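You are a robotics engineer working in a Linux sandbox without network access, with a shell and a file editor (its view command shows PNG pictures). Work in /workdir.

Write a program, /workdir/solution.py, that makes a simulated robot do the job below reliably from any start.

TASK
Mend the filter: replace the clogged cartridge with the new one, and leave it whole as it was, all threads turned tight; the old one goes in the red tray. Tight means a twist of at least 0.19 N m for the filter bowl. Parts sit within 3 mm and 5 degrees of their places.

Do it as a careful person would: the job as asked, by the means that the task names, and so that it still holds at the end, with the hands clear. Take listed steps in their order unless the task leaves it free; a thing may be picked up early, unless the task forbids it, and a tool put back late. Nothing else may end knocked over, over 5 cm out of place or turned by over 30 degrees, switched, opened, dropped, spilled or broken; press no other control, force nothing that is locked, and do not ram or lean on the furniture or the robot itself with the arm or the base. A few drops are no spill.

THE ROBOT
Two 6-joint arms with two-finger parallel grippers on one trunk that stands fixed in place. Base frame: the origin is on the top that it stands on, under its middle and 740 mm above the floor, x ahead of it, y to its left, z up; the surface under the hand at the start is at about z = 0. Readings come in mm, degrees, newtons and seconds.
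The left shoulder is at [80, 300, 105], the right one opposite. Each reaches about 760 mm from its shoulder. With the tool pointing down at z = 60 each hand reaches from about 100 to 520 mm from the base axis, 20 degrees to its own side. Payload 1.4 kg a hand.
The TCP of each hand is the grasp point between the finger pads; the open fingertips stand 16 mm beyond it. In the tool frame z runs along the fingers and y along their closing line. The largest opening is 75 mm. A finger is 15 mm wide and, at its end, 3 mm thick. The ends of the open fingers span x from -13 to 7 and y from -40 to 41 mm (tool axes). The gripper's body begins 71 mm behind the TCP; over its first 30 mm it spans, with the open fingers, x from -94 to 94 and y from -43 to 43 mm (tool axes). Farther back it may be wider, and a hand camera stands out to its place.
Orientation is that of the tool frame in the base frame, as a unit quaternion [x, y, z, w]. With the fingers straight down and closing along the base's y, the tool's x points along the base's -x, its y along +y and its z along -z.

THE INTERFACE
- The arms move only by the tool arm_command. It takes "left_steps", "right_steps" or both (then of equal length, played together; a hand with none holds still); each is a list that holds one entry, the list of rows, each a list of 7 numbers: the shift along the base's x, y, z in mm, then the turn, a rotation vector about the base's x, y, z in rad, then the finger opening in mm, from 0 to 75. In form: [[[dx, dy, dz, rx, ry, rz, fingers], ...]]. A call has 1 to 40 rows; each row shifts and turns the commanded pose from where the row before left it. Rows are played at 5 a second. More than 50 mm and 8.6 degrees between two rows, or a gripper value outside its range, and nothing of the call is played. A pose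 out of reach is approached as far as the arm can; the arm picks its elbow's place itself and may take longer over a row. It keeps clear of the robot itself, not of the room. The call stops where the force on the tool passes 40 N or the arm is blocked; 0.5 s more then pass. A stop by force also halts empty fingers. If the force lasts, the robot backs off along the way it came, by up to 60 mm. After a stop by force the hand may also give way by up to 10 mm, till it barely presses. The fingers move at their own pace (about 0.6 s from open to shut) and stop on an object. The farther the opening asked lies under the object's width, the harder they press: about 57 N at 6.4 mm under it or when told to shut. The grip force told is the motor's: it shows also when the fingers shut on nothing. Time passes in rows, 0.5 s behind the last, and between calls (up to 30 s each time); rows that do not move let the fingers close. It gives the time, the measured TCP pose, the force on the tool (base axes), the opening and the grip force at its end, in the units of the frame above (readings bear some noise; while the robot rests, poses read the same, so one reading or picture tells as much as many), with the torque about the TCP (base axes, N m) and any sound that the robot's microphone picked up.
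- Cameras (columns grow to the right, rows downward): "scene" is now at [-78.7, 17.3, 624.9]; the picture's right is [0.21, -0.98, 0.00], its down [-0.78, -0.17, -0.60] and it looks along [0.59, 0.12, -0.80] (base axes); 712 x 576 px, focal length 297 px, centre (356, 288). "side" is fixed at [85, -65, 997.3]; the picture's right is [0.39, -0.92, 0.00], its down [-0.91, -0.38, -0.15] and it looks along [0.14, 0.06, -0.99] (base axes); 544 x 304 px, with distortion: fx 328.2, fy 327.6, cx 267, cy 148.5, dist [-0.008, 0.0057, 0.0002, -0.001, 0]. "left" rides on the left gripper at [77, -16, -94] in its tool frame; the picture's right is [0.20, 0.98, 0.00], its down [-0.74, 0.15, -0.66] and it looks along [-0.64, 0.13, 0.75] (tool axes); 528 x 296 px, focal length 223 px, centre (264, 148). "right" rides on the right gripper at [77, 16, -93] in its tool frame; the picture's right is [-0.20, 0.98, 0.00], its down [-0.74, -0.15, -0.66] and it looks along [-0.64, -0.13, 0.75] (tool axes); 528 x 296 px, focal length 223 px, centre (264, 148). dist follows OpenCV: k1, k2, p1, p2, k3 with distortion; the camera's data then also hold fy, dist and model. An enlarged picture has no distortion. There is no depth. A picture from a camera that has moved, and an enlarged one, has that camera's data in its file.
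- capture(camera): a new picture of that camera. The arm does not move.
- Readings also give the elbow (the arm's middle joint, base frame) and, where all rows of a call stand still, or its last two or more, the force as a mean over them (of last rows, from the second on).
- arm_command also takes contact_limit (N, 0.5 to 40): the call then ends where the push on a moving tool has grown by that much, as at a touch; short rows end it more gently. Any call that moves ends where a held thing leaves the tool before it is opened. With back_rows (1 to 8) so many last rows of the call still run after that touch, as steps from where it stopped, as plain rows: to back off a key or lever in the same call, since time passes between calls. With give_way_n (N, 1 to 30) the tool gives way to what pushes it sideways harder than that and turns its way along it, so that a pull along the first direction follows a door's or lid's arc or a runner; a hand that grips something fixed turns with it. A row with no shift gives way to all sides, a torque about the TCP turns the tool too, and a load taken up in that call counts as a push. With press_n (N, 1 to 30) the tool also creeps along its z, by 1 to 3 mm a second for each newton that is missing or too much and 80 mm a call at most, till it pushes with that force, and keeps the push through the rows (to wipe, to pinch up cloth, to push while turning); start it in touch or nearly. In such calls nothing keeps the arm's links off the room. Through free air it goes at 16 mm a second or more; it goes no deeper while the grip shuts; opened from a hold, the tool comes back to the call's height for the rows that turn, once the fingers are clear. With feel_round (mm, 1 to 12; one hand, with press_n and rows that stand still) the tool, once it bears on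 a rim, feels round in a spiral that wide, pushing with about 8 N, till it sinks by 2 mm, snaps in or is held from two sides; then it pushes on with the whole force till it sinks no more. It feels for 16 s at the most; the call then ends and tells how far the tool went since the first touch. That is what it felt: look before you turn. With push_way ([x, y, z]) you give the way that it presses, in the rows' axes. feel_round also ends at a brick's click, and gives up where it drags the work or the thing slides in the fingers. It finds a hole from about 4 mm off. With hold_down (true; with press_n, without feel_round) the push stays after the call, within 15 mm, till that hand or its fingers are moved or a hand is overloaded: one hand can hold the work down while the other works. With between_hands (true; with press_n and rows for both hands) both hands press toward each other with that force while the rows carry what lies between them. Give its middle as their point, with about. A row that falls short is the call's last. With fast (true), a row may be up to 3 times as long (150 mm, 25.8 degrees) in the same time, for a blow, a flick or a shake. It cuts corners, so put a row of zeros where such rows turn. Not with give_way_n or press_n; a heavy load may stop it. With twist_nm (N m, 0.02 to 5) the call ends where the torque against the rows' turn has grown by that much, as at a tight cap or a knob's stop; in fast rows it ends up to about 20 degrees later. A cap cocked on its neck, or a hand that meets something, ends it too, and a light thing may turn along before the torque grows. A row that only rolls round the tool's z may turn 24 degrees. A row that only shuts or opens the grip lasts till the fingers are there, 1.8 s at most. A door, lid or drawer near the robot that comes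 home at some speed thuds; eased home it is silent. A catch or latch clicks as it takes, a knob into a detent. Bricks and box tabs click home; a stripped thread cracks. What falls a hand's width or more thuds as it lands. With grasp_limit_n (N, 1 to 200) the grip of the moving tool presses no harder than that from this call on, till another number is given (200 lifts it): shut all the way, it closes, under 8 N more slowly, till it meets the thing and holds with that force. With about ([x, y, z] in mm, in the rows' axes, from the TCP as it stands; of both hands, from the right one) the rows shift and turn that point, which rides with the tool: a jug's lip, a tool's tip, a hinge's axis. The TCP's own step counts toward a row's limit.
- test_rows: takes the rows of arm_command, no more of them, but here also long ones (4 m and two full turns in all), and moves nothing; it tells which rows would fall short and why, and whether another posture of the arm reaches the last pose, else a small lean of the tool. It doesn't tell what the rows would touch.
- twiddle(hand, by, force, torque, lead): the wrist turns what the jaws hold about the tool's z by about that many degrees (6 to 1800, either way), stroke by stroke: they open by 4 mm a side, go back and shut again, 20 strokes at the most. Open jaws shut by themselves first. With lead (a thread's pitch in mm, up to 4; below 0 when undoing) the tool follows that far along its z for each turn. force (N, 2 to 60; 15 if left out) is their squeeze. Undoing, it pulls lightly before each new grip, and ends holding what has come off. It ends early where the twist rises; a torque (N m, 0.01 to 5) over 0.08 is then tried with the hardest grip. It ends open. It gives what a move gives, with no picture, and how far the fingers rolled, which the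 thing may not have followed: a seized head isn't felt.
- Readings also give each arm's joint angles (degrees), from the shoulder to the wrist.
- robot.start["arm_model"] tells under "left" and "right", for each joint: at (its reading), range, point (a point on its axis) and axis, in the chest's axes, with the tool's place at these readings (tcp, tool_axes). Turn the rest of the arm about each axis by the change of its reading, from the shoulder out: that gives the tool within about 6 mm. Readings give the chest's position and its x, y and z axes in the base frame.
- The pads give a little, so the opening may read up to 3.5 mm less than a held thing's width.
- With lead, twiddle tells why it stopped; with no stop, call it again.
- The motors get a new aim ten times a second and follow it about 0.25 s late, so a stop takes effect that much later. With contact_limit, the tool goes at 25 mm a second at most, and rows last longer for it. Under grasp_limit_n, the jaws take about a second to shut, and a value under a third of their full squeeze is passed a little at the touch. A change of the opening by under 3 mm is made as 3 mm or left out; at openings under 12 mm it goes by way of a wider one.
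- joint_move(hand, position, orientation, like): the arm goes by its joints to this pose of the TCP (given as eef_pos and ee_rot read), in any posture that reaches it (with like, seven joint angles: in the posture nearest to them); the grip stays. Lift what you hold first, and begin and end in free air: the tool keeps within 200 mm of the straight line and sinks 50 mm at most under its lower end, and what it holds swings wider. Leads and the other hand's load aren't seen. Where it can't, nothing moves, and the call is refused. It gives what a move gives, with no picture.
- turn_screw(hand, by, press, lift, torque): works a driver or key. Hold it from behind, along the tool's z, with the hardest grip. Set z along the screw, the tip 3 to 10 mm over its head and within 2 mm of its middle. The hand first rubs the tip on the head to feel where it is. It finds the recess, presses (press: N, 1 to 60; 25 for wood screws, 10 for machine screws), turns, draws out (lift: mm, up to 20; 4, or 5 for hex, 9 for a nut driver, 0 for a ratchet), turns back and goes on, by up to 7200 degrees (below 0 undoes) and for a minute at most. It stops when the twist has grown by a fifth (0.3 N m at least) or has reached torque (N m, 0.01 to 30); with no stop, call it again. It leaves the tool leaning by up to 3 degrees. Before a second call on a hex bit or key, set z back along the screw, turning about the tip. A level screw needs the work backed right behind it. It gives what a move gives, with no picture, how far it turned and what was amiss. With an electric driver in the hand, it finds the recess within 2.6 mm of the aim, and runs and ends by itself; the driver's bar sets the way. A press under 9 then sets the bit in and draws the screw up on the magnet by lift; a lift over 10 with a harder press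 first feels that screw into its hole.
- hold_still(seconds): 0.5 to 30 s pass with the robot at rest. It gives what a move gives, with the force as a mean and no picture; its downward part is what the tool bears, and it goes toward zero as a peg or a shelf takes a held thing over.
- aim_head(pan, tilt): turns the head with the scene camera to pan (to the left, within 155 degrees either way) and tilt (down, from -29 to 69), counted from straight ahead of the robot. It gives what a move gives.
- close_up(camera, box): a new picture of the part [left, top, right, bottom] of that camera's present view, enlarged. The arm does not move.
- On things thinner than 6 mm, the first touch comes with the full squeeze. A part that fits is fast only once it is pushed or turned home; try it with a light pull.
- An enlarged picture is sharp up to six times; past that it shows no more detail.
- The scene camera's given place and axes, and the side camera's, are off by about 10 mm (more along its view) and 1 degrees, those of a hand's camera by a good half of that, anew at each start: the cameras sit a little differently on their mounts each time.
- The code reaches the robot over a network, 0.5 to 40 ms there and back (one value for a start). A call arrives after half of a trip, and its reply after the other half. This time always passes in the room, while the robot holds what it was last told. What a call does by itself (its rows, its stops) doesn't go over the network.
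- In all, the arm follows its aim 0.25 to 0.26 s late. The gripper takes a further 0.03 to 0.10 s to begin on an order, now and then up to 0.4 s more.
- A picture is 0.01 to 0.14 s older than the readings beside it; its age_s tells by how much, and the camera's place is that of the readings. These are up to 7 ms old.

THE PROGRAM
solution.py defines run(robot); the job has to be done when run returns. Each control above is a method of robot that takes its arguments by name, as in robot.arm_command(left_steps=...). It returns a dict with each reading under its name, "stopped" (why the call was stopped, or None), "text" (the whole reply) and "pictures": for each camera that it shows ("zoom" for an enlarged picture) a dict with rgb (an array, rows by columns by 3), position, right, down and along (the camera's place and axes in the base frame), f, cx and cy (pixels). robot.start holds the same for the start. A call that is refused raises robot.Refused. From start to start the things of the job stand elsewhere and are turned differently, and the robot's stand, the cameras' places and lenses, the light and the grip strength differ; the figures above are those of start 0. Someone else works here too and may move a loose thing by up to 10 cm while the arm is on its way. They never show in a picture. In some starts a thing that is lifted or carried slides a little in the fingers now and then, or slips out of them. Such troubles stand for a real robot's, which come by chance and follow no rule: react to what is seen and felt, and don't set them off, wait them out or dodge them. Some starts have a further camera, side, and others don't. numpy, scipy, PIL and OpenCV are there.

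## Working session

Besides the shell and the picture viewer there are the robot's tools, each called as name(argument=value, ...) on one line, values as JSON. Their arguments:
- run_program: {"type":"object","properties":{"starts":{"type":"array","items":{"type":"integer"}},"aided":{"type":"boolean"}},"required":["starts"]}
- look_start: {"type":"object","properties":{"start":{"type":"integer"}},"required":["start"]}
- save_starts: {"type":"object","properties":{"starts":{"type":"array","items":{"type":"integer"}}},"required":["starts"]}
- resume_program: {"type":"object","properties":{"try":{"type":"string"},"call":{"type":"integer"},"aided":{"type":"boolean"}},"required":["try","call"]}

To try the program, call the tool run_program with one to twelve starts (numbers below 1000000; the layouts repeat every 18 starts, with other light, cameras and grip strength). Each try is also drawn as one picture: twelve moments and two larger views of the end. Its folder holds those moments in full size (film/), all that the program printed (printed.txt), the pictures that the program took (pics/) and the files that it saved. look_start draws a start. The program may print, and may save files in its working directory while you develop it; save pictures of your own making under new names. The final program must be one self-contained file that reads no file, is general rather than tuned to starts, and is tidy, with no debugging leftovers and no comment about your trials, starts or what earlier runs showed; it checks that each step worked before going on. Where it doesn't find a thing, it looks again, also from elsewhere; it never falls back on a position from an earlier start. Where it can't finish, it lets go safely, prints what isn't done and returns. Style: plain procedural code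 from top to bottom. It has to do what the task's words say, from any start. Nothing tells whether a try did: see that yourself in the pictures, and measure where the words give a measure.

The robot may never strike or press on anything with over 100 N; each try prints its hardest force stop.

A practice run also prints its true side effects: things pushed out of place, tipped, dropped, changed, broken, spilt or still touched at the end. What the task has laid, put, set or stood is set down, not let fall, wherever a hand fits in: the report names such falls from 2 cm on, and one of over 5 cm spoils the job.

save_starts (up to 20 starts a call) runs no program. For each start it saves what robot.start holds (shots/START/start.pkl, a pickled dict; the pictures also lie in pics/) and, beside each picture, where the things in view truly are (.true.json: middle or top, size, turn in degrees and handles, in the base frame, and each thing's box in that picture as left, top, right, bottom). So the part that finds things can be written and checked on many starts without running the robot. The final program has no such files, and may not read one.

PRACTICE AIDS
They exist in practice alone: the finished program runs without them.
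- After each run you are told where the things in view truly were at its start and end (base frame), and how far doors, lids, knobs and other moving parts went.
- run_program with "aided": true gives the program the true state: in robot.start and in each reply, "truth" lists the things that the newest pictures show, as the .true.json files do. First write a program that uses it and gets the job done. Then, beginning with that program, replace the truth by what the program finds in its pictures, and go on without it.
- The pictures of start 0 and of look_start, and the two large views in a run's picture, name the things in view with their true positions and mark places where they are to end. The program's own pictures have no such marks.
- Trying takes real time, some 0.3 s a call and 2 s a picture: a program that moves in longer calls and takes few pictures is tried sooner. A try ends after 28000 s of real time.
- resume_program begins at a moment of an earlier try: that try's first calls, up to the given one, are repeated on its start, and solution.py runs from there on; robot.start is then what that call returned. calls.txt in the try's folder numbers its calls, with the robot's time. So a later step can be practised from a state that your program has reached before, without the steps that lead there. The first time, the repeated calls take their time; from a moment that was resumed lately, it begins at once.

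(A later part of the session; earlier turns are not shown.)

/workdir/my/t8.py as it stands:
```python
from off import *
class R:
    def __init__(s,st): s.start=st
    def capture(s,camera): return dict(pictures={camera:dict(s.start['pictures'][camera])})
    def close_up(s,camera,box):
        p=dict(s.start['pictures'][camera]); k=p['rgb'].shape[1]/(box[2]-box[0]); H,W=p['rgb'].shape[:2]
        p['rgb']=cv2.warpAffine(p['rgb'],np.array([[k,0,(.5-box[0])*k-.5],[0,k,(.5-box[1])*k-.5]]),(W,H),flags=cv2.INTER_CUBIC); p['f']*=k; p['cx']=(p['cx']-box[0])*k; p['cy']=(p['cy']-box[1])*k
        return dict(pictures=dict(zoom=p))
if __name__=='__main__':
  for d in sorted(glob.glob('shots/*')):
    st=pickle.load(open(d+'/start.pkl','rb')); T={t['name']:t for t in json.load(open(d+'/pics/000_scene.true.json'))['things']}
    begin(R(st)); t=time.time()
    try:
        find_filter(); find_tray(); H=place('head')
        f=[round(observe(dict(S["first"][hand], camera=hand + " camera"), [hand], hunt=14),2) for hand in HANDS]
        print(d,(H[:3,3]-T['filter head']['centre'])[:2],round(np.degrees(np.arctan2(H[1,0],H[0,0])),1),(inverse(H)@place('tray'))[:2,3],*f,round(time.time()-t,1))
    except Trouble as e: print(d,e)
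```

```bash
cd /workdir; cat src/2_shapes.py src/3_fit.py; cat my/devtail.py; cat my/dry.py; cat my/build.py
```

```text
# ---------------------------------------------------------------- shapes

def lathe(*profile):
    angles = np.linspace(0, 2 * np.pi, 40, endpoint=False)
    return np.array([(radius * np.cos(a), radius * np.sin(a), z) for radius, z in profile for a in angles])


def box(xs, ys, zs):
    return np.array(list(itertools.product(xs, ys, zs)), float)


def solid(points, cue=None, layer=0, front=None):
    """A convex piece. The cue is what sets it off in a picture; a higher layer hides a lower one.
    A piece with a front is seen from that side alone."""
    return dict(points=np.asarray(points, float), cue=cue, layer=layer, front=front)


def cartridge(cue):
    pieces = [solid(lathe((15.6, 4), (15.6, 66)), cue, 5)]
    for end, way in ((0, -1), (70, 1)):
        pieces += [solid(lathe((16, end), (16, end - 4 * way)), cue, 5),
                   solid(lathe((16, end)), "any", 5.2, way * UP), solid(lathe((5.6, end)), "any", 5.4, way * UP)]
    return pieces


def build_shapes():
    board = [solid(np.vstack([box((-130, 130), range(-300, 301, 50), (0, BOARD_TOP)),
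                              box(range(-130, 131, 52), (-300, 300), (0, BOARD_TOP))]), "warm")]
    head = [solid(np.vstack([box((-50, 50), (-80, 80), (12, 20)), box((-49, 49), (-79, 79), (21,))]), "cool", 1),
            solid(lathe((34, 21), (34, 53), (33.2, 54.8), (31.3, 55.6)), "cool", 2),
            solid(lathe((26.2, 55.6)), "warm", 3), solid(lathe((23, 57), (23, 72)), None, 4)]
    for side in (-1, 1):
        for profile, cue, layer in ((((12.6, 25), (12.6, 47)), "cool", 2), (((14, 47), (14, 57)), None, 3),
                                    (((9.5, 57), (9.5, 66.5)), "warm", 2)):
            head.append(solid(lathe(*profile)[:, [0, 2, 1]] * (1, side, 1) + (0, 0, 37), cue, layer))
        for block in (box((50, 61), (56, 75), (12, 24)), box((26, 44), (80, 91), (12, 24))):
            head += [solid(block * (end, side, 1), None, 2) for end in (-1, 1)]
    tray = [solid(np.vstack([lathe((7, 0), (9, 30)) + corner for corner in box((-55, 55), (-55, 55), (0,))]), "red", 2)]
    rib = box((26.2, 28.4), (-1.05, 1.05), (17.7, 74.9))
    bowl = [solid(lathe((27, 0), (27, 77.6), (24, 80.6)), "cool", 5)]
    bowl += [solid(rib @ turn(UP, a).T, "bright", 7, turn(UP, a)[:, 0]) for a in range(0, 360, 45)]
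    cap = [solid(lathe((20, 0), (20, 15), (19, 16)), "orange", 6)]
    return dict(board=board, head=head, tray=tray, bowl=bowl, cap=cap, old=cartridge("brown"), new=cartridge("white"))


SHAPES = build_shapes()


def solids(name):
    if name not in HANDS:
        return SHAPES[name]
    tip = [(6.1, 0, 16), (-4.5, 0, 16), (6.1, 2.5, 16), (-4.5, 2.5, 16)]
    middle = [(6.4, 0.9, -10.8), (6.4, 7.2, -10.8), (-16.7, 0, 2.3)]
    base = [(6.3, 2.9, -43), (6.3, 20.8, -43), (-57.8, 2.8, -43)]
    root = base + [(7, 25, -55), (7, 22, -75), (-70, 22, -75), (-70, 3, -75), (20, 3, -75)]
    pieces = [solid(box((-70, 18), (-60, 60), (-85, -71)), None, 9)]
    for side in (-1, 1):
        for points, cue, layer in ((tip + middle, "dark", 8), (middle + base, "dark", 8), (root, None, 9)):
            pieces.append(solid((np.array(points) + (0, width(name) / 2, 0)) * (1, side, 1), cue, layer))
    return pieces


def width(hand):
    return S["reply"][hand + "_grip_width"]


# ---------------------------------------------------------------- fitting outlines to pictures

def project(picture, points):
    return points[..., :2] / np.maximum(points[..., 2:], 1) * picture["f"] + (picture["cx"] - 0.5, picture["cy"] - 0.5)


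def cue_image(picture, cue, blur):
    store = picture.setdefault("cues", {})
    if (cue, blur) not in store:
        red, green, blue = cv2.split(cv2.GaussianBlur(picture["rgb"].astype(np.float32), (0, 0), blur))
        total = red + green + blue + 30
        warmth, redness, light = (red - blue) / total, (red - green) / total, np.log(total)
        store[cue, blur] = {"warm": warmth, "cool": -warmth, "red": redness,
                            "blue": (blue - np.maximum(red, green)) / total,
                            "orange": np.minimum(redness, 1.5 * (green - blue) / total) + 0.3 * warmth,
                            "brown": np.minimum(warmth, 0.15) - np.maximum(redness - 0.22, 0) - 0.1 * light,
                            "bright": 0.15 * light - 0.3 * np.maximum(warmth, 0),
                            "any": 0.15 * light - 0.3 * warmth,
                            "dark": -0.15 * light - 0.5 * np.abs(warmth),
                            "white": 0.12 * light - np.abs(warmth)}[cue]
    return store[cue, blur]


def sample(image, pixels):
    flat = pixels.astype(np.float32).reshape(len(pixels), -1, 2)
    values = cv2.remap(image, flat, None, cv2.INTER_LINEAR, borderMode=cv2.BORDER_REPLICATE)
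    return values.reshape(pixels.shape[:-1] + image.shape[2:])


def in_view(picture, names, x=None):
    """The poses of these things in the frame of the picture's camera."""
    known = {}
    view = inverse(place(picture["camera"], x, known))
    return np.array([view @ place(name, x, known) for name in names])


def outline(picture, names, gap, x=None):
    """Points along the unhidden outlines of these things, or None if there are hardly any."""
    shown = list(names) + [name for name in tuple(SHAPES) + HANDS if name in S and name not in names]
    size = np.array(picture["rgb"].shape[1::-1])
    hulls = []
    for owner, (name, pose) in enumerate(zip(shown, in_view(picture, shown, x))):
        for piece in solids(name):
            points = carry(pose, piece["points"])
            points = points[points[:, 2] > 15]
            if len(points) >= 3 and (piece["front"] is None or pose[:3, :3] @ piece["front"] @ points[0] < 0):
                points = points[cv2.convexHull(project(picture, points).astype(np.float32), returnPoints=False)[:, 0]]
                pixels = project(picture, points)
                sides = np.roll(pixels, -1, axis=0) - pixels
                lengths = np.linalg.norm(sides, axis=1) + 1e-9
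                hulls.append((owner, piece, points, pixels, lengths, sides[:, ::-1] * (1, -1) / lengths[:, None]))
    found = []
    for owner, piece, points, _, lengths, normals in hulls:
        if owner >= len(names) or piece["cue"] is None:
            continue
        ends = np.cumsum(lengths)
        along = np.arange(2.0, min(ends[-1], 1e5), 4.0)
        k = np.searchsorted(ends, along)
        a, b, share = points[k], points[(k + 1) % len(points)], 1 - (ends[k] - along) / lengths[k]
        spots = a + (b - a) * (share * a[:, 2] / (share * a[:, 2] + (1 - share) * b[:, 2]))[:, None]
        pixels = project(picture, spots)
        keep = np.flatnonzero(((pixels > 3) & (pixels < size - 4)).all(axis=1))
        for its_owner, cover, its_points, corners, _, its_normals in hulls:
            if cover is not piece and cover["layer"] >= piece["layer"] and len(keep):
                outside = (pixels[keep] @ its_normals.T - (corners * its_normals).sum(axis=1)).max(axis=1)
                behind = its_owner != owner and spots[keep, 2] < its_points[:, 2].min() - 8
                keep = keep[behind | (outside > (-0.3 if (its_owner, cover["layer"]) == (owner, piece["layer"]) else gap))]
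        found += [(owner, piece["cue"], spots[i], pixels[i], normals[k[i]]) for i in keep]
    if len(found) >= 12:
        return dict(zip(("owner", "cue", "spot", "pixel", "normal"), map(np.array, zip(*found))))
    return None


def edge_offsets(picture, line, reach):
    """How far outside each outline point the picture's edge lies, and how clear it is."""
    steps = np.arange(-reach - 1.5, reach + 1.6, 0.5)
    pixel, normal = line["pixel"], line["normal"]
    grid = (pixel[:, None, None] + steps[:, None, None] * normal[:, None, None]
            + np.array([[-1.3], [0], [1.3]]) * (normal[:, ::-1] * (1, -1))[:, None, None])
    profile = np.zeros((len(pixel), len(steps)))
    for cue in set(line["cue"]):
        mine = line["cue"] == cue
        profile[mine] = sample(cue_image(picture, cue, 0.7), grid[mine]).mean(axis=2)
    drop, steps = profile[:, :-4] - profile[:, 4:], steps[2:-2]
    drop = np.where(line["cue"][:, None] == "any", np.abs(drop), drop)
    peaks = (drop[:, 1:-1] >= drop[:, :-2]) & (drop[:, 1:-1] >= drop[:, 2:])
    merit = peaks * np.minimum(drop[:, 1:-1], 0.1 + 0.2 * drop[:, 1:-1]) * np.exp(-0.5 * (steps[1:-1] / reach) ** 2)
    best = merit.argmax(axis=1) + 1
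    before, top, after = (drop[np.arange(len(pixel)), best + k] for k in (-1, 0, 1))
    fine = np.clip(0.25 * (after - before) / np.maximum(2 * top - before - after, 1e-6), -0.25, 0.25)
    return steps[best] + fine, np.clip((top - 0.01) / 0.03, 0, 1) * (merit.max(axis=1) > 0)


def best_shift(picture, line, reach):
    """The shift in pixels that lays the whole outline best on the picture, and its score."""
    steps = np.linspace(-reach, reach, int(min(reach, 30)) + 1)
    shifts = np.stack(np.meshgrid(steps, steps), axis=-1).reshape(-1, 2)
    score = np.zeros(len(shifts))
    for cue in set(line["cue"]):
        mine = line["cue"] == cue
        image, normal = cue_image(picture, cue, 2.0), 4 * line["normal"][mine][:, None]
        grid = line["pixel"][mine][:, None] + shifts
        drop = np.clip(sample(image, grid - normal) - sample(image, grid + normal), -0.12, 0.12)
        score += (np.abs(drop) if cue == "any" else drop).sum(axis=0)
    best = np.argmax(score * (1 - 0.1 * (shifts ** 2).sum(axis=1) / reach ** 2))
    return shifts[best], score[best] / len(line["cue"])


def observe(picture, names, hunt=0, enough=0.5):
    """Fit these things' outlines to the picture. Gives the share of them that lies on an edge;
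    if that is enough, the estimate takes the picture in."""
    prior, spread, x = S["x"], S["P"], S["x"].copy()
    free = np.unique(np.concatenate([SLOT[k] for name in (picture["camera"], *names) for k in holders(name)]))
    poses = in_view(picture, names)
    moves = np.array([(in_view(picture, names, x + 0.01 * unit) - poses) / 0.01 for unit in np.eye(len(x))[free]])
    moves = (moves @ np.linalg.inv(poses))[:, :, :3]
    compact = [name for name in names if name != "board"]
    rounds = [(reach, compact) for reach in (0, 12, 6)[:2 if compact == names else 3] if hunt]
    rounds += [(reach, names) for reach in (12, 8, 6, 4, 3, 2, 2)[compact == names:]]
    for reach, some in rounds:
        line = outline(picture, some, 2 + 0.5 * (reach or 8), x)
        if line is None:
            return 0.0
        spot, normal = line["spot"], line["normal"]
        if reach:
            offset, trust = edge_offsets(picture, line, reach)
        else:
            offset, trust = normal @ best_shift(picture, line, hunt)[0], np.full(len(spot), 10 / len(spot))
        across = np.column_stack([normal, -(normal * spot[:, :2]).sum(axis=1) / spot[:, 2]]) * picture["f"] / spot[:, 2:]
        slope = np.zeros((len(spot), len(x)))
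        slope[:, free] = np.einsum("ni,fnij,nj->nf", across, moves[:, line["owner"]], np.c_[spot, np.ones(len(spot))])
        step = np.zeros(len(x))
        for _ in range(5):
            weight = 0.3 * trust / (1 + ((offset - slope @ step) / (0.3 * (reach or 999))) ** 2)
            after = np.linalg.solve(np.eye(len(x)) + spread @ slope.T @ (weight[:, None] * slope), spread)
            step = prior + after @ slope.T @ (weight * (offset + slope @ (x - prior))) - x
        x += step
    share = np.mean((trust > 0.3) & (np.abs(offset - slope @ step) < 1.3))
    if share >= enough:
        S["x"], S["P"] = x, (after + after.T) / 2
    return share


def take_picture(camera, points=None):
    """A picture; given points in the base frame, an enlarged one that just holds them."""
    for hand in HANDS:
        moved = np.abs(S[hand]["joints"] - S[hand]["seen at"])
        doubt(hand, np.r_[0.1, 0.1, 0.1, 0.02 + np.sqrt(0.001 * moved), np.zeros(6)])
        S[hand]["seen at"] = S[hand]["joints"]
    whole, name = S["views"][camera], camera if camera == "scene" else camera + " camera"
    if points is None:
        return dict(S["robot"].capture(camera=camera)["pictures"][camera], camera=name)
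    pixels = project(whole, carry(inverse(place(name)), points))
    size = np.array(whole["rgb"].shape[1::-1])
    span = size * np.clip((np.ptp(pixels, axis=0) / size).max(), 1 / 6, 1)
    corner = np.clip((pixels.min(axis=0) + pixels.max(axis=0) - span) / 2, 0, size - span)
    part = [int(v) for v in (*corner, *(corner + span))]
    return dict(S["robot"].close_up(camera=camera, box=part)["pictures"]["zoom"], camera=name)


def on_plane(picture, pixels, height):
    """Where the rays through these pixels meet a level plane."""
    camera = place(picture["camera"])
    flat = (np.atleast_2d(pixels) - (picture["cx"] - 0.5, picture["cy"] - 0.5)) / picture["f"]
    rays = np.c_[flat, np.ones(len(flat))] @ camera[:3, :3].T
    return camera[:3, 3] + rays * (height - camera[2, 3]) / np.minimum(rays[:, 2:], -1e-3)


import pickle, time, traceback, os
np.set_printoptions(precision=1, suppress=True, linewidth=200)
DEV = dict(out=None, calls=0, pics=[], truth={}, depth=0, states={})
TRUE = {'bowl':'filter bowl','cap':'centring cap','old':'clogged cartridge','new':'new cartridge','head':'filter head','tray':'red tray'}
def say(*a):
    print(f"[{DEV['calls']} {S['reply']['t'] if S else 0}]", ' '*DEV['depth'], *a, file=DEV['out'], flush=True)
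def snapshot():
    import copy
    d={k:copy.deepcopy(v) for k,v in S.items() if k not in('robot','views','reply')}
    d['reply']={k:v for k,v in S['reply'].items() if k not in('pictures','truth','arm_model')}
    d['views']={k:{a:(b if a!='rgb' else np.zeros(b.shape[:2]+(0,),np.uint8)) for a,b in v.items() if a!='cues'} for k,v in S['views'].items()}
    return d
class Spy:
    def __init__(s, r): s.r=r; s.start=r.start; s.Refused=r.Refused
    def __getattr__(s, n):
        def f(**k):
            r=getattr(s.r,n)(**k); DEV['calls']+=1
            if n in('capture','close_up'): DEV['truth']={t['name']:t for t in r.get('truth') or []}
            if r.get('stopped'): say('STOPPED',r['stopped'])
            extra=[l for l in r['text'].split('\n') if not l.startswith(('left_','right_','chest','head','t:')) and 'allow a turn' not in l or 'reach' in l] if n not in('capture','close_up') else []
            if extra: say('TEXT',extra)
            return r
        return f
def true_rel(part):
    t,h=DEV['truth'].get(TRUE[part]),DEV['truth'].get('filter head') or DEV.get('head')
    if h: DEV['head']=h
    if not t or not h: return None
    return np.array(t['centre'])-np.array(h['centre'])*(1,1,0),t['tilt'],t['yaw']
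def est_rel(part):
    T=place(part); H=place('head'); yaw=np.degrees(np.arctan2(H[1,0],H[0,0]))
    return turn(UP,-yaw)@(carry(T,(0,0,SIZE[part][1]/2))-H[:3,3]),np.degrees(np.arccos(np.clip(T[2,2],-1,1)))
def compare(part):
    t=true_rel(part); e=est_rel(part)
    return f'{part}: est {e[0]} tilt {e[1]:.1f}'+(f' ERR {e[0]-t[0]} true tilt {t[1]}' if t else '')
def show(hand,tag=''):
    r=S['reply']; a=S[hand]; G=true_pose(hand,a['goal']); N=place(hand)
    say(tag,hand,'at',N[:3,3],'off',N[:3,3]-G[:3,3],turn_between(N,G),'F',r[hand+'_contact_force'],'T',r[hand+'_wrist_torque'],'w',r[hand+'_grip_width'],r[hand+'_gripper_force'],'q',a['joints'].round(0))
_observe,_take=observe,take_picture
def take_picture(camera,points=None):
    p=_take(camera,points); p['n']=DEV['calls']
    DEV['pics'].append(dict(n=DEV['calls'],pic={k:v for k,v in p.items() if k!='rgb'},state=snapshot(),truth=DEV['truth'],stack=[f.name for f in traceback.extract_stack() if f.name!='g'][-5:-1]))
    return p
def observe(picture,names,*a,**k):
    cam=picture['camera']; h=cam.split()[0]; ref=h if h in HANDS else cam
    b=inverse(place('head'))@place(ref) if 'head' in S else None; t=time.time()
    r=_observe(picture,names,*a,**k)
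    d='' if b is None else ((inverse(place('head'))@place(ref))[:3,3]-b[:3,3],turn_between(inverse(place('head'))@place(ref),b))
    say('observe',picture.get('n'),h,names,f'share {r:.2f}',*d,*[compare(p) for p in names if p in PARTS])
    return r
def traced(name):
    f=globals()[name]
    def g(*a,**k):
        say('>',name,*[x for x in a if isinstance(x,(str,int,float))]); 
        if DEV['depth']<2: DEV['states'][DEV['calls'],name]=snapshot()
        DEV['depth']+=1
        try: return f(*a,**k)
        except Trouble as e:
            say('TROUBLE',e); raise
        finally: DEV['depth']-=1
    globals()[name]=g
def shown(name):
    f=globals()[name]
    def g(hand,*a,**k):
        n=DEV['calls']; r=f(hand,*a,**k); show(hand,f"{name}({DEV['calls']-n})"); return r
    globals()[name]=g
for _n in ('find_filter','find_tray','calibrate','pick','park','set_down','unscrew','split','insert','screw_down','rest','fetch','locate','stand_up','remove_bowl','remove_cap','discard_old','fit_part','take_stock','give_up','final_check','search','meet','pull_apart','survey'):
    if _n in globals(): traced(_n)
for _n in ('reach','press','set_fingers'): shown(_n)
_run=run
def run(robot):
    DEV['out']=open('log.txt','w'); t=time.time()
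    try:
        if 'RESUME' in globals():
            import base64,zlib
            S.clear(); S.update(pickle.loads(zlib.decompress(base64.b64decode(RESUME)))); S['robot']=Spy(robot); DEV['calls']=RESUME_CALL
            resumed()
        else: _run(Spy(robot))
    except Exception:
        say(traceback.format_exc()); print(traceback.format_exc()[-300:])
    say('real',time.time()-t,'cpu',time.process_time())
    pickle.dump(dict(pics=DEV['pics'],states=DEV['states']),open('dev.pkl','wb'))
from t8 import *
import sys,traceback
g=fit.__globals__
class Dry(R):
    class Refused(Exception): pass
    def __init__(s,st):
        s.start=st; s.r={k:v for k,v in st.items()}; s.t=0; s.calls=0; s.low=99; s.pose={}; s.turned=0
    def reply(s): return dict(s.r,stopped=s.stop,text='',t=s.t)
    def hold_still(s,seconds): s.stop=None; return s.reply()
    def arm_command(s,**k):
        s.calls+=1; s.stop=None
        for h in HANDS:
            rows=k.get(h+'_steps')
            if not rows: continue
            P=s.pose.get(h,read_pose(h)); q=S[h]['joints']; rows=rows[0]; assert len(rows)<=40
            for r in rows:
                assert np.linalg.norm(r[:3])<=50 and np.linalg.norm(r[3:6])<=.15,r
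                P=frame(P[:3,3]+r[:3],turn_by(np.degrees(r[3:6]))@P[:3,:3]); q=solve(h,P,q)
            s.t+=len(rows)*.2+.5; s.pose[h]=P; s.r[h+'_eef_pos']=P[:3,3]; s.r[h+'_ee_rot']=Rotation.from_matrix(P[:3,:3]).as_quat(); s.r[h+'_joint angles']=list(np.insert(q,2,0))
            w=rows[-1][6]
            if w==0 and s.r[h+'_grip_width']>0 and s.r.get(h+'open',1):
                c=carry(true_pose(h,q),PINCH*UP); d={p:min(np.linalg.norm(carry(place(p),z*UP)-c) for z in np.linspace(3,SIZE[p][1]-3,30))-(3 if p=='bowl' else 0) for p in PARTS if p in S}
                if d['bowl']<5: d['bowl']=-9
                p=min(d,key=d.get); s.r[h+'_grip_width']=2*SIZE[p][0]-1 if d[p]<8 else 0; s.r[h+'open']=0
            elif w: s.r[h+'_grip_width']=w; s.r[h+'open']=1
            if 'twist_nm' in k:
                s.turned+=1
                if s.turned>7: s.stop='twist'; s.r[h+'_wrist_torque']=[0,0,.5]; S['bowl']['pose'][2,3]=57
        return s.reply()
real={k:g[k] for k in ('fit','observe','search','take_picture','plan_grip','set_down','plan_meeting','find_filter')}
def dry(n,verbose=False,setup=None):
    d=f'shots/{n}'; st=pickle.load(open(d+'/start.pkl','rb')); T={t['name']:t for t in json.load(open(d+'/pics/000_scene.true.json'))['things']}
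    g.update(real); r=Dry(st); out=[]
    def ff():
        real['find_filter'](); find_tray('scene'); H=place('head'); tn=T['new cartridge']
        c=np.array(tn['centre'])-np.array(T['filter head']['centre'])*(1,1,0)+H[:3,3]
        assume('new',inverse(place('board'))@frame(c,np.eye(3) if tn['tilt']<45 else turn((0,1,0),90))@frame(-35*UP),'board',[1]*6)
        g.update(fit=lambda *a,**k:not(a[1]=='old' and a[-1]==0.6),observe=lambda *a,**k:1,search=lambda n:None,take_picture=lambda *a:None,find_filter=lambda:True); return True
    def pg(*a):
        h,hd,l=real['plan_grip'](*a); out.append(f'{a[0]}:{h[0]}{hd-bearing(h,place(a[0])[:3,3]):.0f}/{l}'); return h,hd,l
    def sd(p,h,spot): out.append(f'->{p}{spot[:2].astype(int).tolist()}'); return real['set_down'](p,h,spot)
    def pm(h,e):
        m,i=real['plan_meeting'](h,e); E=m@inverse(place(h))@e; out.append(f'meet{joints_for(h,m).astype(int).tolist()}{joints_for(other(h),E@i).astype(int).tolist()}{E[:3,2].round(1)}{ease(h,m):.0f},{ease(other(h),E@i):.0f}'); return m,i
    g.update(find_filter=ff,plan_grip=pg,set_down=sd,plan_meeting=pm,print=lambda *a:out.append(str(a[0])))
    t=time.time()
    try: run(r)
    except Exception: out.append(traceback.format_exc()[-600:])
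    return f'{n}: '+' '.join(out)+f' calls {r.calls} t {r.t:.0f} cpu {time.time()-t:.0f}'
if __name__=='__main__':
    from multiprocessing import Pool
    for l in Pool(4).imap(dry,[int(a) for a in sys.argv[1:]] or range(18)): print(l)
import sys,glob,pickle,zlib,base64
s=''.join(open(f).read() for f in sorted(glob.glob('/workdir/src/[0-9]*.py')))
a=sys.argv[1:]
if a and a[0]=='final': open('/workdir/solution.py','w').write(s); sys.exit()
open('/workdir/my/lib.py','w').write(s)
if a and a[0]!='-': s+=open(a[0]).read()
if len(a)>1:
    st=pickle.load(open(a[1]+'/dev.pkl','rb'))['states']; k=[k for k in st if k[0]==int(a[2])][0]
    s+=f"\nRESUME={base64.b64encode(zlib.compress(pickle.dumps(st[k])))!r}\nRESUME_CALL={k[0]}\n"
open('/workdir/solution.py','w').write(s+open('/workdir/my/devtail.py').read())
```

```bash
cd /workdir; python3 my/build.py -; cd /workdir; time OMP_NUM_THREADS=1 timeout 560 python3 my/dry.py 2>&1 | cut -c1-420
```

```text
0: bowl:r0/16 ->bowl[35, -165] cap:r0/10 meet[23, -11, 152, -61, 32, 67][21, -12, 152, -49, 31, 89][-0.  1.  0.]14,14 ->old[0, 0] ->cap[5, -255] new:r0/10 cap:r0/10 bowl:r0/19 The filter is mended. calls 180 t 284 cpu 12
1: bowl:r0/19 ->bowl[35, -165] cap:r0/13 meet[24, -15, 153, -44, 36, 95][21, -12, 152, -49, 31, 89][-0.  1.  0.]17,14 ->old[0, 0] ->cap[80, -90] new:r0/10 cap:r-80/13 bowl:r0/22 The filter is mended. calls 183 t 304 cpu 12
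2: bowl:r0/16 ->bowl[65, -135] cap:r0/10 meet[23, -11, 152, -55, 33, 78][21, -12, 152, -49, 31, 90][0. 1. 0.]15,14 ->old[0, 0] ->cap[-25, -270] new:r0/10 cap:r20/10 bowl:r0/19 The filter is mended. calls 180 t 281 cpu 12
3: bowl:r0/19 ->bowl[-10, -240] cap:r0/13 meet[24, -15, 153, -44, 36, 95][21, -12, 152, -49, 31, 90][0. 1. 0.]17,14 ->old[0, 0] ->cap[35, -150] new:l0/1 meet[38, -5, 107, 50, 59, 94][72, -36, 133, 15, 120, 12][-0.7 -0.6  0.5]20,20 ->new[-100, -210] new:r0/10 cap:r-40/13 bowl:r0/22 The filter is mended. calls 207 t 322 cpu 18
4: bowl:r0/16 ->bowl[35, -165] cap:r0/10 meet[23, -11, 152, -58, 32, 73][21, -12, 152, -49, 31, 90][0. 1. 0.]15,14 ->old[0, 0] ->cap[5, -255] new:r0/10 cap:r0/10 bowl:r0/19 The filter is mended. calls 180 t 283 cpu 11
5: bowl:r0/16 ->bowl[35, -195] cap:r0/10 meet[23, -11, 152, -58, 32, 73][21, -12, 152, -49, 31, 90][0. 1. 0.]15,14 ->old[0, 0] ->cap[-25, -270] new:r0/10 cap:r40/10 bowl:r0/16 The filter is mended. calls 180 t 283 cpu 12
6: bowl:r0/19 ->bowl[-10, -240] cap:r0/13 meet[24, -15, 153, -44, 36, 95][21, -12, 152, -49, 31, 90][ 0.  1. -0.]17,14 ->old[0, 0] ->cap[35, -150] new:r0/10 cap:r-40/13 bowl:r0/22 The filter is mended. calls 183 t 301 cpu 13
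7: bowl:r0/22 ->bowl[35, -180] cap:r0/16 meet[25, -16, 155, -50, 41, 88][21, -12, 152, -49, 31, 89][0. 1. 0.]13,14 ->old[0, 0] ->cap[80, -90] new:r0/13 cap:r-20/13 bowl:r0/22 The filter is mended. calls 183 t 302 cpu 14
8: bowl:r0/16 ->bowl[35, -165] cap:r0/10 meet[23, -11, 152, -58, 32, 73][21, -12, 152, -49, 31, 90][0. 1. 0.]15,14 ->old[0, 0] ->cap[5, -255] new:r-20/10 cap:r0/10 bowl:r0/19 The filter is mended. calls 180 t 284 cpu 12
9: bowl:r0/16 ->bowl[50, -150] cap:r0/10 meet[23, -11, 152, -58, 32, 72][21, -12, 152, -49, 31, 90][0. 1. 0.]15,14 ->old[0, 0] ->cap[-100, -270] new:r-40/10 cap:r-40/10 bowl:r0/16 The filter is mended. calls 180 t 287 cpu 12
10: bowl:r0/13 ->bowl[-85, -270] cap:r0/10 meet[23, -11, 152, -55, 33, 78][21, -12, 152, -49, 31, 89][0. 1. 0.]15,14 ->old[0, 0] ->cap[65, -120] new:r0/10 cap:r0/10 bowl:r-20/16 The filter is mended. calls 180 t 288 cpu 13
11: bowl:r0/19 ->bowl[-10, -240] cap:r0/13 meet[24, -15, 152, -44, 36, 96][21, -12, 152, -49, 31, 89][ 0.  1. -0.]17,14 ->old[0, 0] ->cap[-100, -270] new:r0/10 cap:r-20/13 bowl:r0/22 The filter is mended. calls 180 t 285 cpu 14
12: bowl:r0/19 ->bowl[-10, -240] cap:r0/13 meet[24, -15, 153, -44, 37, 95][21, -12, 152, -49, 31, 90][0. 1. 0.]17,14 ->old[0, 0] ->cap[35, -150] new:r0/13 cap:r-40/13 bowl:r0/22 The filter is mended. calls 183 t 301 cpu 11
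13: bowl:r0/16 ->bowl[35, -165] cap:r0/10 meet[23, -11, 152, -56, 32, 77][21, -12, 152, -49, 31, 90][0. 1. 0.]15,14 ->old[0, 0] ->cap[5, -255] new:r0/1 meet[38, -5, 107, 50, 59, 94][72, -36, 133, 15, 120, 12][-0.7  0.6  0.5]20,20 ->new[80, 105] new:r0/19 cap:r0/10 bowl:r0/19 The filter is mended. calls 207 t 322 cpu 19
14: bowl:r0/22 ->bowl[-10, -240] cap:r0/16 meet[25, -17, 154, -46, 41, 91][21, -12, 152, -49, 31, 90][-0.  1.  0.]14,14 ->old[0, 0] ->cap[35, -150] new:r0/16 cap:r-60/16 bowl:r0/25 The filter is mended. calls 183 t 307 cpu 15
15: bowl:r0/16 ->bowl[35, -165] cap:r0/10 meet[23, -11, 152, -54, 33, 81][21, -12, 152, -49, 31, 89][0. 1. 0.]15,14 ->old[0, 0] ->cap[-70, -270] new:r0/10 cap:r20/10 bowl:r0/16 The filter is mended. calls 180 t 282 cpu 11
16: bowl:r0/16 ->bowl[-10, -240] cap:r0/10 meet[23, -11, 152, -56, 32, 76][21, -12, 152, -49, 31, 90][0. 1. 0.]15,14 ->old[0, 0] ->cap[80, 0] new:r0/10 cap:r0/10 bowl:r0/16 The filter is mended. calls 180 t 282 cpu 11
17: bowl:r0/19 ->bowl[35, -165] cap:r0/13 meet[24, -14, 153, -48, 37, 90][21, -12, 152, -49, 31, 89][0. 1. 0.]16,14 ->old[0, 0] ->cap[5, -255] new:r0/10 cap:r0/10 bowl:r0/19 The filter is mended. calls 180 t 283 cpu 8
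real	1m1.962s
user	1m56.440s
sys	0m0.902s
```

run_program(starts=[2,5,7,8,9,13], aided=true)

```text
start 2: the program ran to its end; ended at 477 s after 348 calls; force stops 0; side effects: none; picture: runs/032_start2/film.png
truly, at the start (base frame, mm): new cartridge middle [328.0, -241.0, 47.0], turned -56.0 degrees; centring cap middle [300.0, -50.0, 126.0], turned -90.0 degrees; filter bowl middle [300.0, -50.0, 98.0], turned -90.0 degrees; clogged cartridge middle [300.0, -50.0, 91.0], turned -90.0 degrees; scrap tray top [310.0, 155.0, 16.0], turned -90.0 degrees; yellow t-shirt middle [526.0, 406.0, 35.0], its own corners (two of the hem, then the upper outer ends) [[622.0, 420.0, 2.0], [535.0, 440.0, 2.0], [450.0, 473.0, 1.0], [565.0, 319.0, 1.0]], the middle of its top edge [440.0, 356.0, 9.0], 22% lying open; red tray middle [310.0, 155.0, 27.0], turned -90.0 degrees; teal t-shirt middle [439.0, -458.0, 29.0], its own corners (two of the hem, then the upper outer ends) [[493.0, -442.0, 1.0], [481.0, -505.0, 1.0], [447.0, -558.0, 2.0], [394.0, -442.0, 1.0]], the middle of its top edge [444.0, -512.0, 27.0], 21% lying open; filter parts board middle [345.0, -50.0, 12.0], turned -90.0 degrees; filter head middle [300.0, -50.0, 42.0], turned -90.0 degrees; filter leaflet middle [608.0, -49.0, 133.0], turned -85.0 degrees
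truly, at the end (base frame, mm): new cartridge middle [301.0, -51.0, 91.0], turned -22.0 degrees; centring cap middle [300.0, -51.0, 126.0], turned -90.0 degrees; filter bowl middle [300.0, -50.0, 98.0], turned -51.0 degrees; clogged cartridge middle [308.0, 155.0, 51.0], turned 121.0 degrees; scrap tray top [310.0, 155.0, 16.0], turned -90.0 degrees; teal t-shirt middle [439.0, -458.0, 29.0], its own corners (two of the hem, then the upper outer ends) [[493.0, -442.0, 1.0], [481.0, -505.0, 1.0], [447.0, -558.0, 2.0], [394.0, -442.0, 1.0]], the middle of its top edge [444.0, -512.0, 27.0], 21% lying open; red tray middle [310.0, 155.0, 27.0], turned -90.0 degrees; yellow t-shirt middle [526.0, 406.0, 35.0], its own corners (two of the hem, then the upper outer ends) [[622.0, 420.0, 2.0], [535.0, 440.0, 2.0], [450.0, 473.0, 1.0], [565.0, 319.0, 1.0]], the middle of its top edge [440.0, 356.0, 9.0], 22% lying open; filter head middle [300.0, -50.0, 42.0], turned -90.0 degrees; filter parts board middle [345.0, -50.0, 12.0], turned -90.0 degrees
The filter is mended.

start 5: the program ran to its end; ended at 507 s after 359 calls; force stops 0; side effects: none; picture: runs/032_start5/film.png
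truly, at the start (base frame, mm): new cartridge middle [343.0, -153.0, 47.0], turned 153.0 degrees; centring cap middle [250.0, -50.0, 126.0], turned -90.0 degrees; filter bowl middle [250.0, -50.0, 98.0], turned -90.0 degrees; clogged cartridge middle [250.0, -50.0, 91.0], turned -90.0 degrees; scrap tray top [260.0, 155.0, 16.0], turned -90.0 degrees; yellow t-shirt middle [476.0, 406.0, 35.0], its own corners (two of the hem, then the upper outer ends) [[572.0, 420.0, 2.0], [485.0, 440.0, 2.0], [400.0, 473.0, 1.0], [515.0, 319.0, 1.0]], the middle of its top edge [390.0, 356.0, 9.0], 22% lying open; teal t-shirt middle [389.0, -458.0, 29.0], its own corners (two of the hem, then the upper outer ends) [[443.0, -442.0, 1.0], [431.0, -505.0, 1.0], [397.0, -558.0, 2.0], [344.0, -442.0, 1.0]], the middle of its top edge [394.0, -512.0, 27.0], 21% lying open; red tray middle [260.0, 155.0, 27.0], turned -90.0 degrees; filter parts board middle [295.0, -50.0, 12.0], turned -90.0 degrees; filter leaflet middle [572.0, -48.0, 133.0], turned -87.0 degrees; filter head middle [250.0, -50.0, 42.0], turned -90.0 degrees
truly, at the end (base frame, mm): new cartridge middle [250.0, -50.0, 91.0], turned 178.0 degrees; centring cap middle [249.0, -49.0, 126.0], turned -91.0 degrees; filter bowl middle [250.0, -50.0, 98.0], turned -55.0 degrees; clogged cartridge middle [259.0, 156.0, 51.0], turned 85.0 degrees; scrap tray top [260.0, 155.0, 16.0], turned -90.0 degrees; teal t-shirt middle [389.0, -458.0, 29.0], its own corners (two of the hem, then the upper outer ends) [[443.0, -442.0, 1.0], [431.0, -505.0, 1.0], [397.0, -558.0, 2.0], [344.0, -442.0, 1.0]], the middle of its top edge [394.0, -512.0, 27.0], 21% lying open; yellow t-shirt middle [476.0, 406.0, 35.0], its own corners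 (two of the hem, then the upper outer ends) [[572.0, 420.0, 2.0], [485.0, 440.0, 2.0], [400.0, 473.0, 1.0], [515.0, 319.0, 1.0]], the middle of its top edge [390.0, 356.0, 9.0], 22% lying open; red tray middle [260.0, 155.0, 27.0], turned -90.0 degrees; filter head middle [250.0, -50.0, 42.0], turned -90.0 degrees; filter parts board middle [295.0, -50.0, 12.0], turned -90.0 degrees; filter leaflet middle [572.0, -48.0, 133.0], turned -87.0 degrees
The filter is mended.

start 7: the program ran to its end; ended at 582 s after 423 calls; force stops 0; side effects: none; picture: runs/032_start7/film.png
truly, at the start (base frame, mm): new cartridge middle [246.0, -207.0, 47.0], turned 12.0 degrees; centring cap middle [250.0, 50.0, 126.0], turned -90.0 degrees; filter bowl middle [250.0, 50.0, 98.0], turned -90.0 degrees; clogged cartridge middle [250.0, 50.0, 91.0], turned -90.0 degrees; scrap tray top [260.0, 255.0, 16.0], turned -90.0 degrees; teal t-shirt middle [389.0, -358.0, 29.0], its own corners (two of the hem, then the upper outer ends) [[443.0, -342.0, 1.0], [431.0, -405.0, 1.0], [397.0, -458.0, 2.0], [344.0, -342.0, 1.0]], the middle of its top edge [394.0, -412.0, 27.0], 21% lying open; red tray middle [260.0, 255.0, 27.0], turned -90.0 degrees; yellow t-shirt middle [476.0, 506.0, 35.0], its own corners (two of the hem, then the upper outer ends) [[572.0, 520.0, 2.0], [485.0, 540.0, 2.0], [400.0, 573.0, 1.0], [515.0, 419.0, 1.0]], the middle of its top edge [390.0, 456.0, 9.0], 22% lying open; filter parts board middle [295.0, 50.0, 12.0], turned -90.0 degrees; filter head middle [250.0, 50.0, 42.0], turned -90.0 degrees; filter leaflet middle [567.0, 43.0, 133.0], turned -89.0 degrees
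truly, at the end (base frame, mm): new cartridge middle [250.0, 49.0, 91.0], turned 50.0 degrees; centring cap middle [250.0, 48.0, 126.0], turned -90.0 degrees; filter bowl middle [250.0, 49.0, 98.0], turned -63.0 degrees; clogged cartridge middle [257.0, 255.0, 51.0], turned 137.0 degrees; scrap tray top [260.0, 255.0, 16.0], turned -90.0 degrees; teal t-shirt middle [389.0, -358.0, 29.0], its own corners (two of the hem, then the upper outer ends) [[443.0, -342.0, 1.0], [431.0, -405.0, 1.0], [397.0, -458.0, 2.0], [344.0, -342.0, 1.0]], the middle of its top edge [394.0, -412.0, 27.0], 21% lying open; red tray middle [260.0, 255.0, 27.0], turned -90.0 degrees; yellow t-shirt middle [476.0, 506.0, 35.0], its own corners (two of the hem, then the upper outer ends) [[572.0, 520.0, 2.0], [485.0, 540.0, 2.0], [400.0, 573.0, 1.0], [515.0, 419.0, 1.0]], the middle of its top edge [390.0, 456.0, 9.0], 22% lying open; filter head middle [250.0, 49.0, 42.0], turned -90.0 degrees; filter parts board middle [295.0, 50.0, 12.0], turned -90.0 degrees; filter leaflet middle [567.0, 43.0, 133.0], turned -89.0 degrees
stopped in row 6 (right hand): the held thing left the tool; the commanded pose is now the measured one
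The filter is mended.

start 8: the program ran to its end; ended at 510 s after 375 calls; force stops 0; side effects: none; picture: runs/032_start8/film.png
truly, at the start (base frame, mm): new cartridge middle [168.0, -225.0, 47.0], turned -125.0 degrees; centring cap middle [250.0, -50.0, 126.0], turned -90.0 degrees; filter bowl middle [250.0, -50.0, 98.0], turned -90.0 degrees; clogged cartridge middle [250.0, -50.0, 91.0], turned -90.0 degrees; scrap tray top [260.0, 155.0, 16.0], turned -90.0 degrees; yellow t-shirt middle [476.0, 406.0, 35.0], its own corners (two of the hem, then the upper outer ends) [[572.0, 420.0, 2.0], [485.0, 440.0, 2.0], [400.0, 473.0, 1.0], [515.0, 319.0, 1.0]], the middle of its top edge [390.0, 356.0, 9.0], 22% lying open; teal t-shirt middle [389.0, -458.0, 29.0], its own corners (two of the hem, then the upper outer ends) [[443.0, -442.0, 1.0], [431.0, -505.0, 1.0], [397.0, -558.0, 2.0], [344.0, -442.0, 1.0]], the middle of its top edge [394.0, -512.0, 27.0], 21% lying open; red tray middle [260.0, 155.0, 27.0], turned -90.0 degrees; filter leaflet middle [562.0, -69.0, 133.0], turned -85.0 degrees; filter parts board middle [295.0, -50.0, 12.0], turned -90.0 degrees; filter head middle [250.0, -50.0, 42.0], turned -90.0 degrees
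truly, at the end (base frame, mm): new cartridge middle [250.0, -49.0, 91.0], turned -144.0 degrees; centring cap middle [249.0, -49.0, 126.0], turned -82.0 degrees; filter bowl middle [250.0, -49.0, 98.0], turned -63.0 degrees; clogged cartridge middle [259.0, 157.0, 51.0], turned 114.0 degrees; scrap tray top [260.0, 155.0, 16.0], turned -90.0 degrees; teal t-shirt middle [389.0, -458.0, 29.0], its own corners (two of the hem, then the upper outer ends) [[443.0, -442.0, 1.0], [431.0, -505.0, 1.0], [397.0, -558.0, 2.0], [344.0, -442.0, 1.0]], the middle of its top edge [394.0, -512.0, 27.0], 21% lying open; yellow t-shirt middle [476.0, 406.0, 35.0], its own corners (two of the hem, then the upper outer ends) [[572.0, 420.0, 2.0], [485.0, 440.0, 2.0], [400.0, 473.0, 1.0], [515.0, 319.0, 1.0]], the middle of its top edge [390.0, 356.0, 9.0], 22% lying open; red tray middle [260.0, 155.0, 27.0], turned -90.0 degrees; filter head middle [250.0, -49.0, 42.0], turned -90.0 degrees; filter parts board middle [295.0, -50.0, 12.0], turned -90.0 degrees; filter leaflet middle [562.0, -69.0, 133.0], turned -85.0 degrees
stopped in row 4 (right hand): the held thing left the tool; the commanded pose is now the measured one
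The filter is mended.

start 9: the program ran to its end; ended at 508 s after 369 calls; force stops 0; side effects: none; picture: runs/032_start9/film.png
truly, at the start (base frame, mm): new cartridge middle [167.0, -242.0, 47.0], turned -33.0 degrees; centring cap middle [250.0, -50.0, 126.0], turned -90.0 degrees; filter bowl middle [250.0, -50.0, 98.0], turned -90.0 degrees; clogged cartridge middle [250.0, -50.0, 91.0], turned -90.0 degrees; scrap tray top [260.0, 155.0, 16.0], turned -90.0 degrees; yellow t-shirt middle [476.0, 406.0, 35.0], its own corners (two of the hem, then the upper outer ends) [[572.0, 420.0, 2.0], [485.0, 440.0, 2.0], [400.0, 473.0, 1.0], [515.0, 319.0, 1.0]], the middle of its top edge [390.0, 356.0, 9.0], 22% lying open; teal t-shirt middle [389.0, -458.0, 29.0], its own corners (two of the hem, then the upper outer ends) [[443.0, -442.0, 1.0], [431.0, -505.0, 1.0], [397.0, -558.0, 2.0], [344.0, -442.0, 1.0]], the middle of its top edge [394.0, -512.0, 27.0], 21% lying open; red tray middle [260.0, 155.0, 27.0], turned -90.0 degrees; filter parts board middle [295.0, -50.0, 12.0], turned -90.0 degrees; filter head middle [250.0, -50.0, 42.0], turned -90.0 degrees; filter leaflet middle [568.0, -30.0, 133.0], turned -88.0 degrees
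truly, at the end (base frame, mm): new cartridge middle [251.0, -50.0, 91.0], turned 30.0 degrees; centring cap middle [251.0, -50.0, 126.0], turned -145.0 degrees; filter bowl middle [250.0, -49.0, 98.0], turned -67.0 degrees; clogged cartridge middle [259.0, 155.0, 51.0], turned 85.0 degrees; scrap tray top [260.0, 155.0, 16.0], turned -90.0 degrees; teal t-shirt middle [389.0, -458.0, 29.0], its own corners (two of the hem, then the upper outer ends) [[443.0, -442.0, 1.0], [431.0, -505.0, 1.0], [397.0, -558.0, 2.0], [344.0, -442.0, 1.0]], the middle of its top edge [394.0, -512.0, 27.0], 21% lying open; yellow t-shirt middle [476.0, 406.0, 35.0], its own corners (two of the hem, then the upper outer ends) [[572.0, 420.0, 2.0], [485.0, 440.0, 2.0], [400.0, 473.0, 1.0], [515.0, 319.0, 1.0]], the middle of its top edge [390.0, 356.0, 9.0], 22% lying open; red tray middle [260.0, 155.0, 27.0], turned -90.0 degrees; filter head middle [250.0, -49.0, 42.0], turned -90.0 degrees; filter parts board middle [295.0, -50.0, 12.0], turned -90.0 degrees
the cap is not where it was
The filter is mended.

start 13: the program ran to its end; ended at 633 s after 474 calls; force stops 0; side effects: none; picture: runs/032_start13/film.png
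truly, at the start (base frame, mm): new cartridge middle [150.0, -200.0, 16.0], turned 85.0 degrees; centring cap middle [300.0, -50.0, 126.0], turned -90.0 degrees; filter bowl middle [300.0, -50.0, 98.0], turned -90.0 degrees; clogged cartridge middle [300.0, -50.0, 91.0], turned -90.0 degrees; scrap tray top [310.0, 155.0, 16.0], turned -90.0 degrees; yellow t-shirt middle [526.0, 406.0, 35.0], its own corners (two of the hem, then the upper outer ends) [[622.0, 420.0, 2.0], [535.0, 440.0, 2.0], [450.0, 473.0, 1.0], [565.0, 319.0, 1.0]], the middle of its top edge [440.0, 356.0, 9.0], 22% lying open; red tray middle [310.0, 155.0, 27.0], turned -90.0 degrees; teal t-shirt middle [439.0, -458.0, 29.0], its own corners (two of the hem, then the upper outer ends) [[493.0, -442.0, 1.0], [481.0, -505.0, 1.0], [447.0, -558.0, 2.0], [394.0, -442.0, 1.0]], the middle of its top edge [444.0, -512.0, 27.0], 21% lying open; filter parts board middle [345.0, -50.0, 12.0], turned -90.0 degrees; filter head middle [300.0, -50.0, 42.0], turned -90.0 degrees; filter leaflet middle [623.0, -50.0, 133.0], turned -92.0 degrees
truly, at the end (base frame, mm): new cartridge middle [300.0, -50.0, 91.0], turned 76.0 degrees; centring cap middle [299.0, -50.0, 126.0], turned -8.0 degrees; filter bowl middle [300.0, -50.0, 98.0], turned -57.0 degrees; clogged cartridge middle [309.0, 156.0, 51.0], turned 90.0 degrees; scrap tray top [310.0, 155.0, 16.0], turned -90.0 degrees; teal t-shirt middle [439.0, -458.0, 29.0], its own corners (two of the hem, then the upper outer ends) [[493.0, -442.0, 1.0], [481.0, -505.0, 1.0], [447.0, -558.0, 2.0], [394.0, -442.0, 1.0]], the middle of its top edge [444.0, -512.0, 27.0], 21% lying open; red tray middle [310.0, 155.0, 27.0], turned -90.0 degrees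; yellow t-shirt middle [526.0, 406.0, 35.0], its own corners (two of the hem, then the upper outer ends) [[622.0, 420.0, 2.0], [535.0, 440.0, 2.0], [450.0, 473.0, 1.0], [565.0, 319.0, 1.0]], the middle of its top edge [440.0, 356.0, 9.0], 22% lying open; filter head middle [300.0, -50.0, 42.0], turned -90.0 degrees; filter parts board middle [345.0, -50.0, 12.0], turned -90.0 degrees
the new cartridge was not found
The filter is mended.
```

```bash
cd /workdir; for s in 2 5 7 8 9 13; do echo "=== $s"; grep -E "TROUBLE|STOPPED|TEXT|> (fit_part|take_stock|remove_cap|screw_down|unscrew|park|search|stand_up|discard_old)|real" runs/032_start$s/log.txt | grep -v "twist" | cut -c1-200; done
```

```text
=== 2
[23 30.3]   > search tray
[25 32.9]   > search new
[27 32.9]   > unscrew
[106 172.5]   > park bowl
[118 182.8]  > remove_cap
[154 221.3]   > discard_old
[167 232.6]   > park cap
[181 247.1]  > fit_part new 56
[208 270.3]  > fit_part cap 118
[247 310.5]  > fit_part bowl 66
[277 337.3]  > screw_down
[331 456.6]   STOPPED stopped in row 19 (right hand): the torque grew by the amount asked; the commanded pose is now the measured one
[331 456.6]   TEXT ['stopped in row 19 (right hand): the torque grew by the amount asked; the commanded pose is now the measured one']
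[344 473.4]  > take_stock
[346 476.7]   > search tray
[348 476.7]  real 820.0154364109039 cpu 21.569476921
=== 5
[23 32.0]   > search tray
[25 35.0]   > search new
[27 35.0]   > unscrew
[118 185.3]   > park bowl
[130 196.6]  > remove_cap
[167 237.3]   > discard_old
[179 247.8]   > park cap
[192 262.3]  > fit_part new 56
[225 291.4]  > fit_part cap 118
[260 329.5]  > fit_part bowl 66
[290 357.8]  > screw_down
[343 486.5]   STOPPED stopped in row 20 (right hand): the torque grew by the amount asked; the commanded pose is now the measured one
[343 486.5]   TEXT ['stopped in row 20 (right hand): the torque grew by the amount asked; the commanded pose is now the measured one']
[355 502.9]  > take_stock
[357 506.4]   > search tray
[359 506.4]  real 884.6970856189728 cpu 21.776101786
=== 7
[23 31.5]   > search tray
[25 35.0]   > search new
[27 35.0]   > unscrew
[107 181.5]   > park bowl
[118 191.8]  > remove_cap
[156 231.9]   > discard_old
[168 242.5]   > park cap
[181 255.5]  > fit_part new 56
[193 266.6]   STOPPED stopped in row 6 (right hand): the held thing left the tool; the commanded pose is now the measured one
[193 266.6]   TEXT ['stopped in row 6 (right hand): the held thing left the tool; the commanded pose is now the measured one']
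[193 269.2]   TROUBLE stopped in row 6 (right hand): the held thing left the tool; the commanded pose is now the measured one
[193 269.2]  > take_stock
[197 274.0]   > search tray
[202 274.0]   > search new
[205 274.0]  > fit_part new 56
[205 274.0]   > stand_up new
[235 312.4]    > park new
[275 350.2]  > fit_part cap 118
[321 405.4]  > fit_part bowl 66
[355 436.5]  > screw_down
[406 560.7]   STOPPED stopped in row 20 (left hand): the torque grew by the amount asked; the commanded pose is now the measured one
[406 560.7]   TEXT ['stopped in row 20 (left hand): the torque grew by the amount asked; the commanded pose is now the measured one']
[419 578.0]  > take_stock
[421 581.5]   > search tray
[423 581.5]  real 931.6938290596008 cpu 30.654652616
=== 8
[23 32.1]   > search tray
[25 35.1]   > search new
[27 35.1]   > unscrew
[116 183.8]   > park bowl
[128 194.5]  > remove_cap
[165 233.9]   > discard_old
[177 244.3]   > park cap
[190 258.2]  > fit_part new 56
[216 284.5]  > fit_part cap 118
[228 294.8]   STOPPED stopped in row 4 (right hand): the held thing left the tool; the commanded pose is now the measured one
[228 294.8]   TEXT ['stopped in row 4 (right hand): the held thing left the tool; the commanded pose is now the measured one']
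[228 296.6]   TROUBLE stopped in row 4 (right hand): the held thing left the tool; the commanded pose is now the measured one
[228 296.6]  > take_stock
[232 301.2]   > search tray
[235 301.2]   > search cap
[240 301.2]  > fit_part cap 118
[277 339.8]  > fit_part bowl 66
[305 366.1]  > screw_down
[357 488.4]   STOPPED stopped in row 19 (right hand): the torque grew by the amount asked; the commanded pose is now the measured one
[357 488.4]   TEXT ['stopped in row 19 (right hand): the torque grew by the amount asked; the commanded pose is now the measured one']
[371 506.1]  > take_stock
[373 509.9]   > search tray
[375 509.9]  real 856.4959726333618 cpu 24.615038998
=== 9
[23 32.0]   > search tray
[25 34.9]   > search new
[27 34.9]   > unscrew
[113 184.4]   > park bowl
[125 195.1]  > remove_cap
[161 235.7]   > discard_old
[173 246.4]   > park cap
[186 260.6]  > fit_part new 56
[212 286.3]  > fit_part cap 118
[216 291.3]    TROUBLE the cap is not where it was
[216 291.3]   TROUBLE the cap is not where it was
[216 291.3]  > take_stock
[219 294.6]   > search tray
[222 294.6]   > search cap
[227 294.6]  > fit_part cap 118
[270 338.9]  > fit_part bowl 66
[300 367.0]  > screw_down
[352 486.4]   STOPPED stopped in row 20 (right hand): the torque grew by the amount asked; the commanded pose is now the measured one
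[352 486.4]   TEXT ['stopped in row 20 (right hand): the torque grew by the amount asked; the commanded pose is now the measured one']
[365 503.4]  > take_stock
[367 507.1]   > search tray
[369 507.1]  real 857.6634223461151 cpu 24.055571491
=== 13
[23 31.3]   > search tray
[25 34.3]   > search new
[45 45.5]    TROUBLE the new cartridge was not found
[45 45.5]   TROUBLE the new cartridge was not found
[67 76.7]   > search tray
[69 79.6]   > search new
[71 79.6]   > unscrew
[160 228.8]   > park bowl
[171 238.7]  > remove_cap
[208 279.7]   > discard_old
[220 290.4]   > park cap
[233 304.6]  > fit_part new 56
[233 304.6]   > stand_up new
[263 340.4]    > park new
[319 397.6]  > fit_part cap 118
[372 461.2]  > fit_part bowl 66
[402 488.7]  > screw_down
[457 612.5]   STOPPED stopped in row 21 (right hand): the torque grew by the amount asked; the commanded pose is now the measured one
[457 612.5]   TEXT ['stopped in row 21 (right hand): the torque grew by the amount asked; the commanded pose is now the measured one']
[470 629.5]  > take_stock
[472 633.1]   > search tray
[474 633.1]  real 1001.4350876808167 cpu 33.922672632
```

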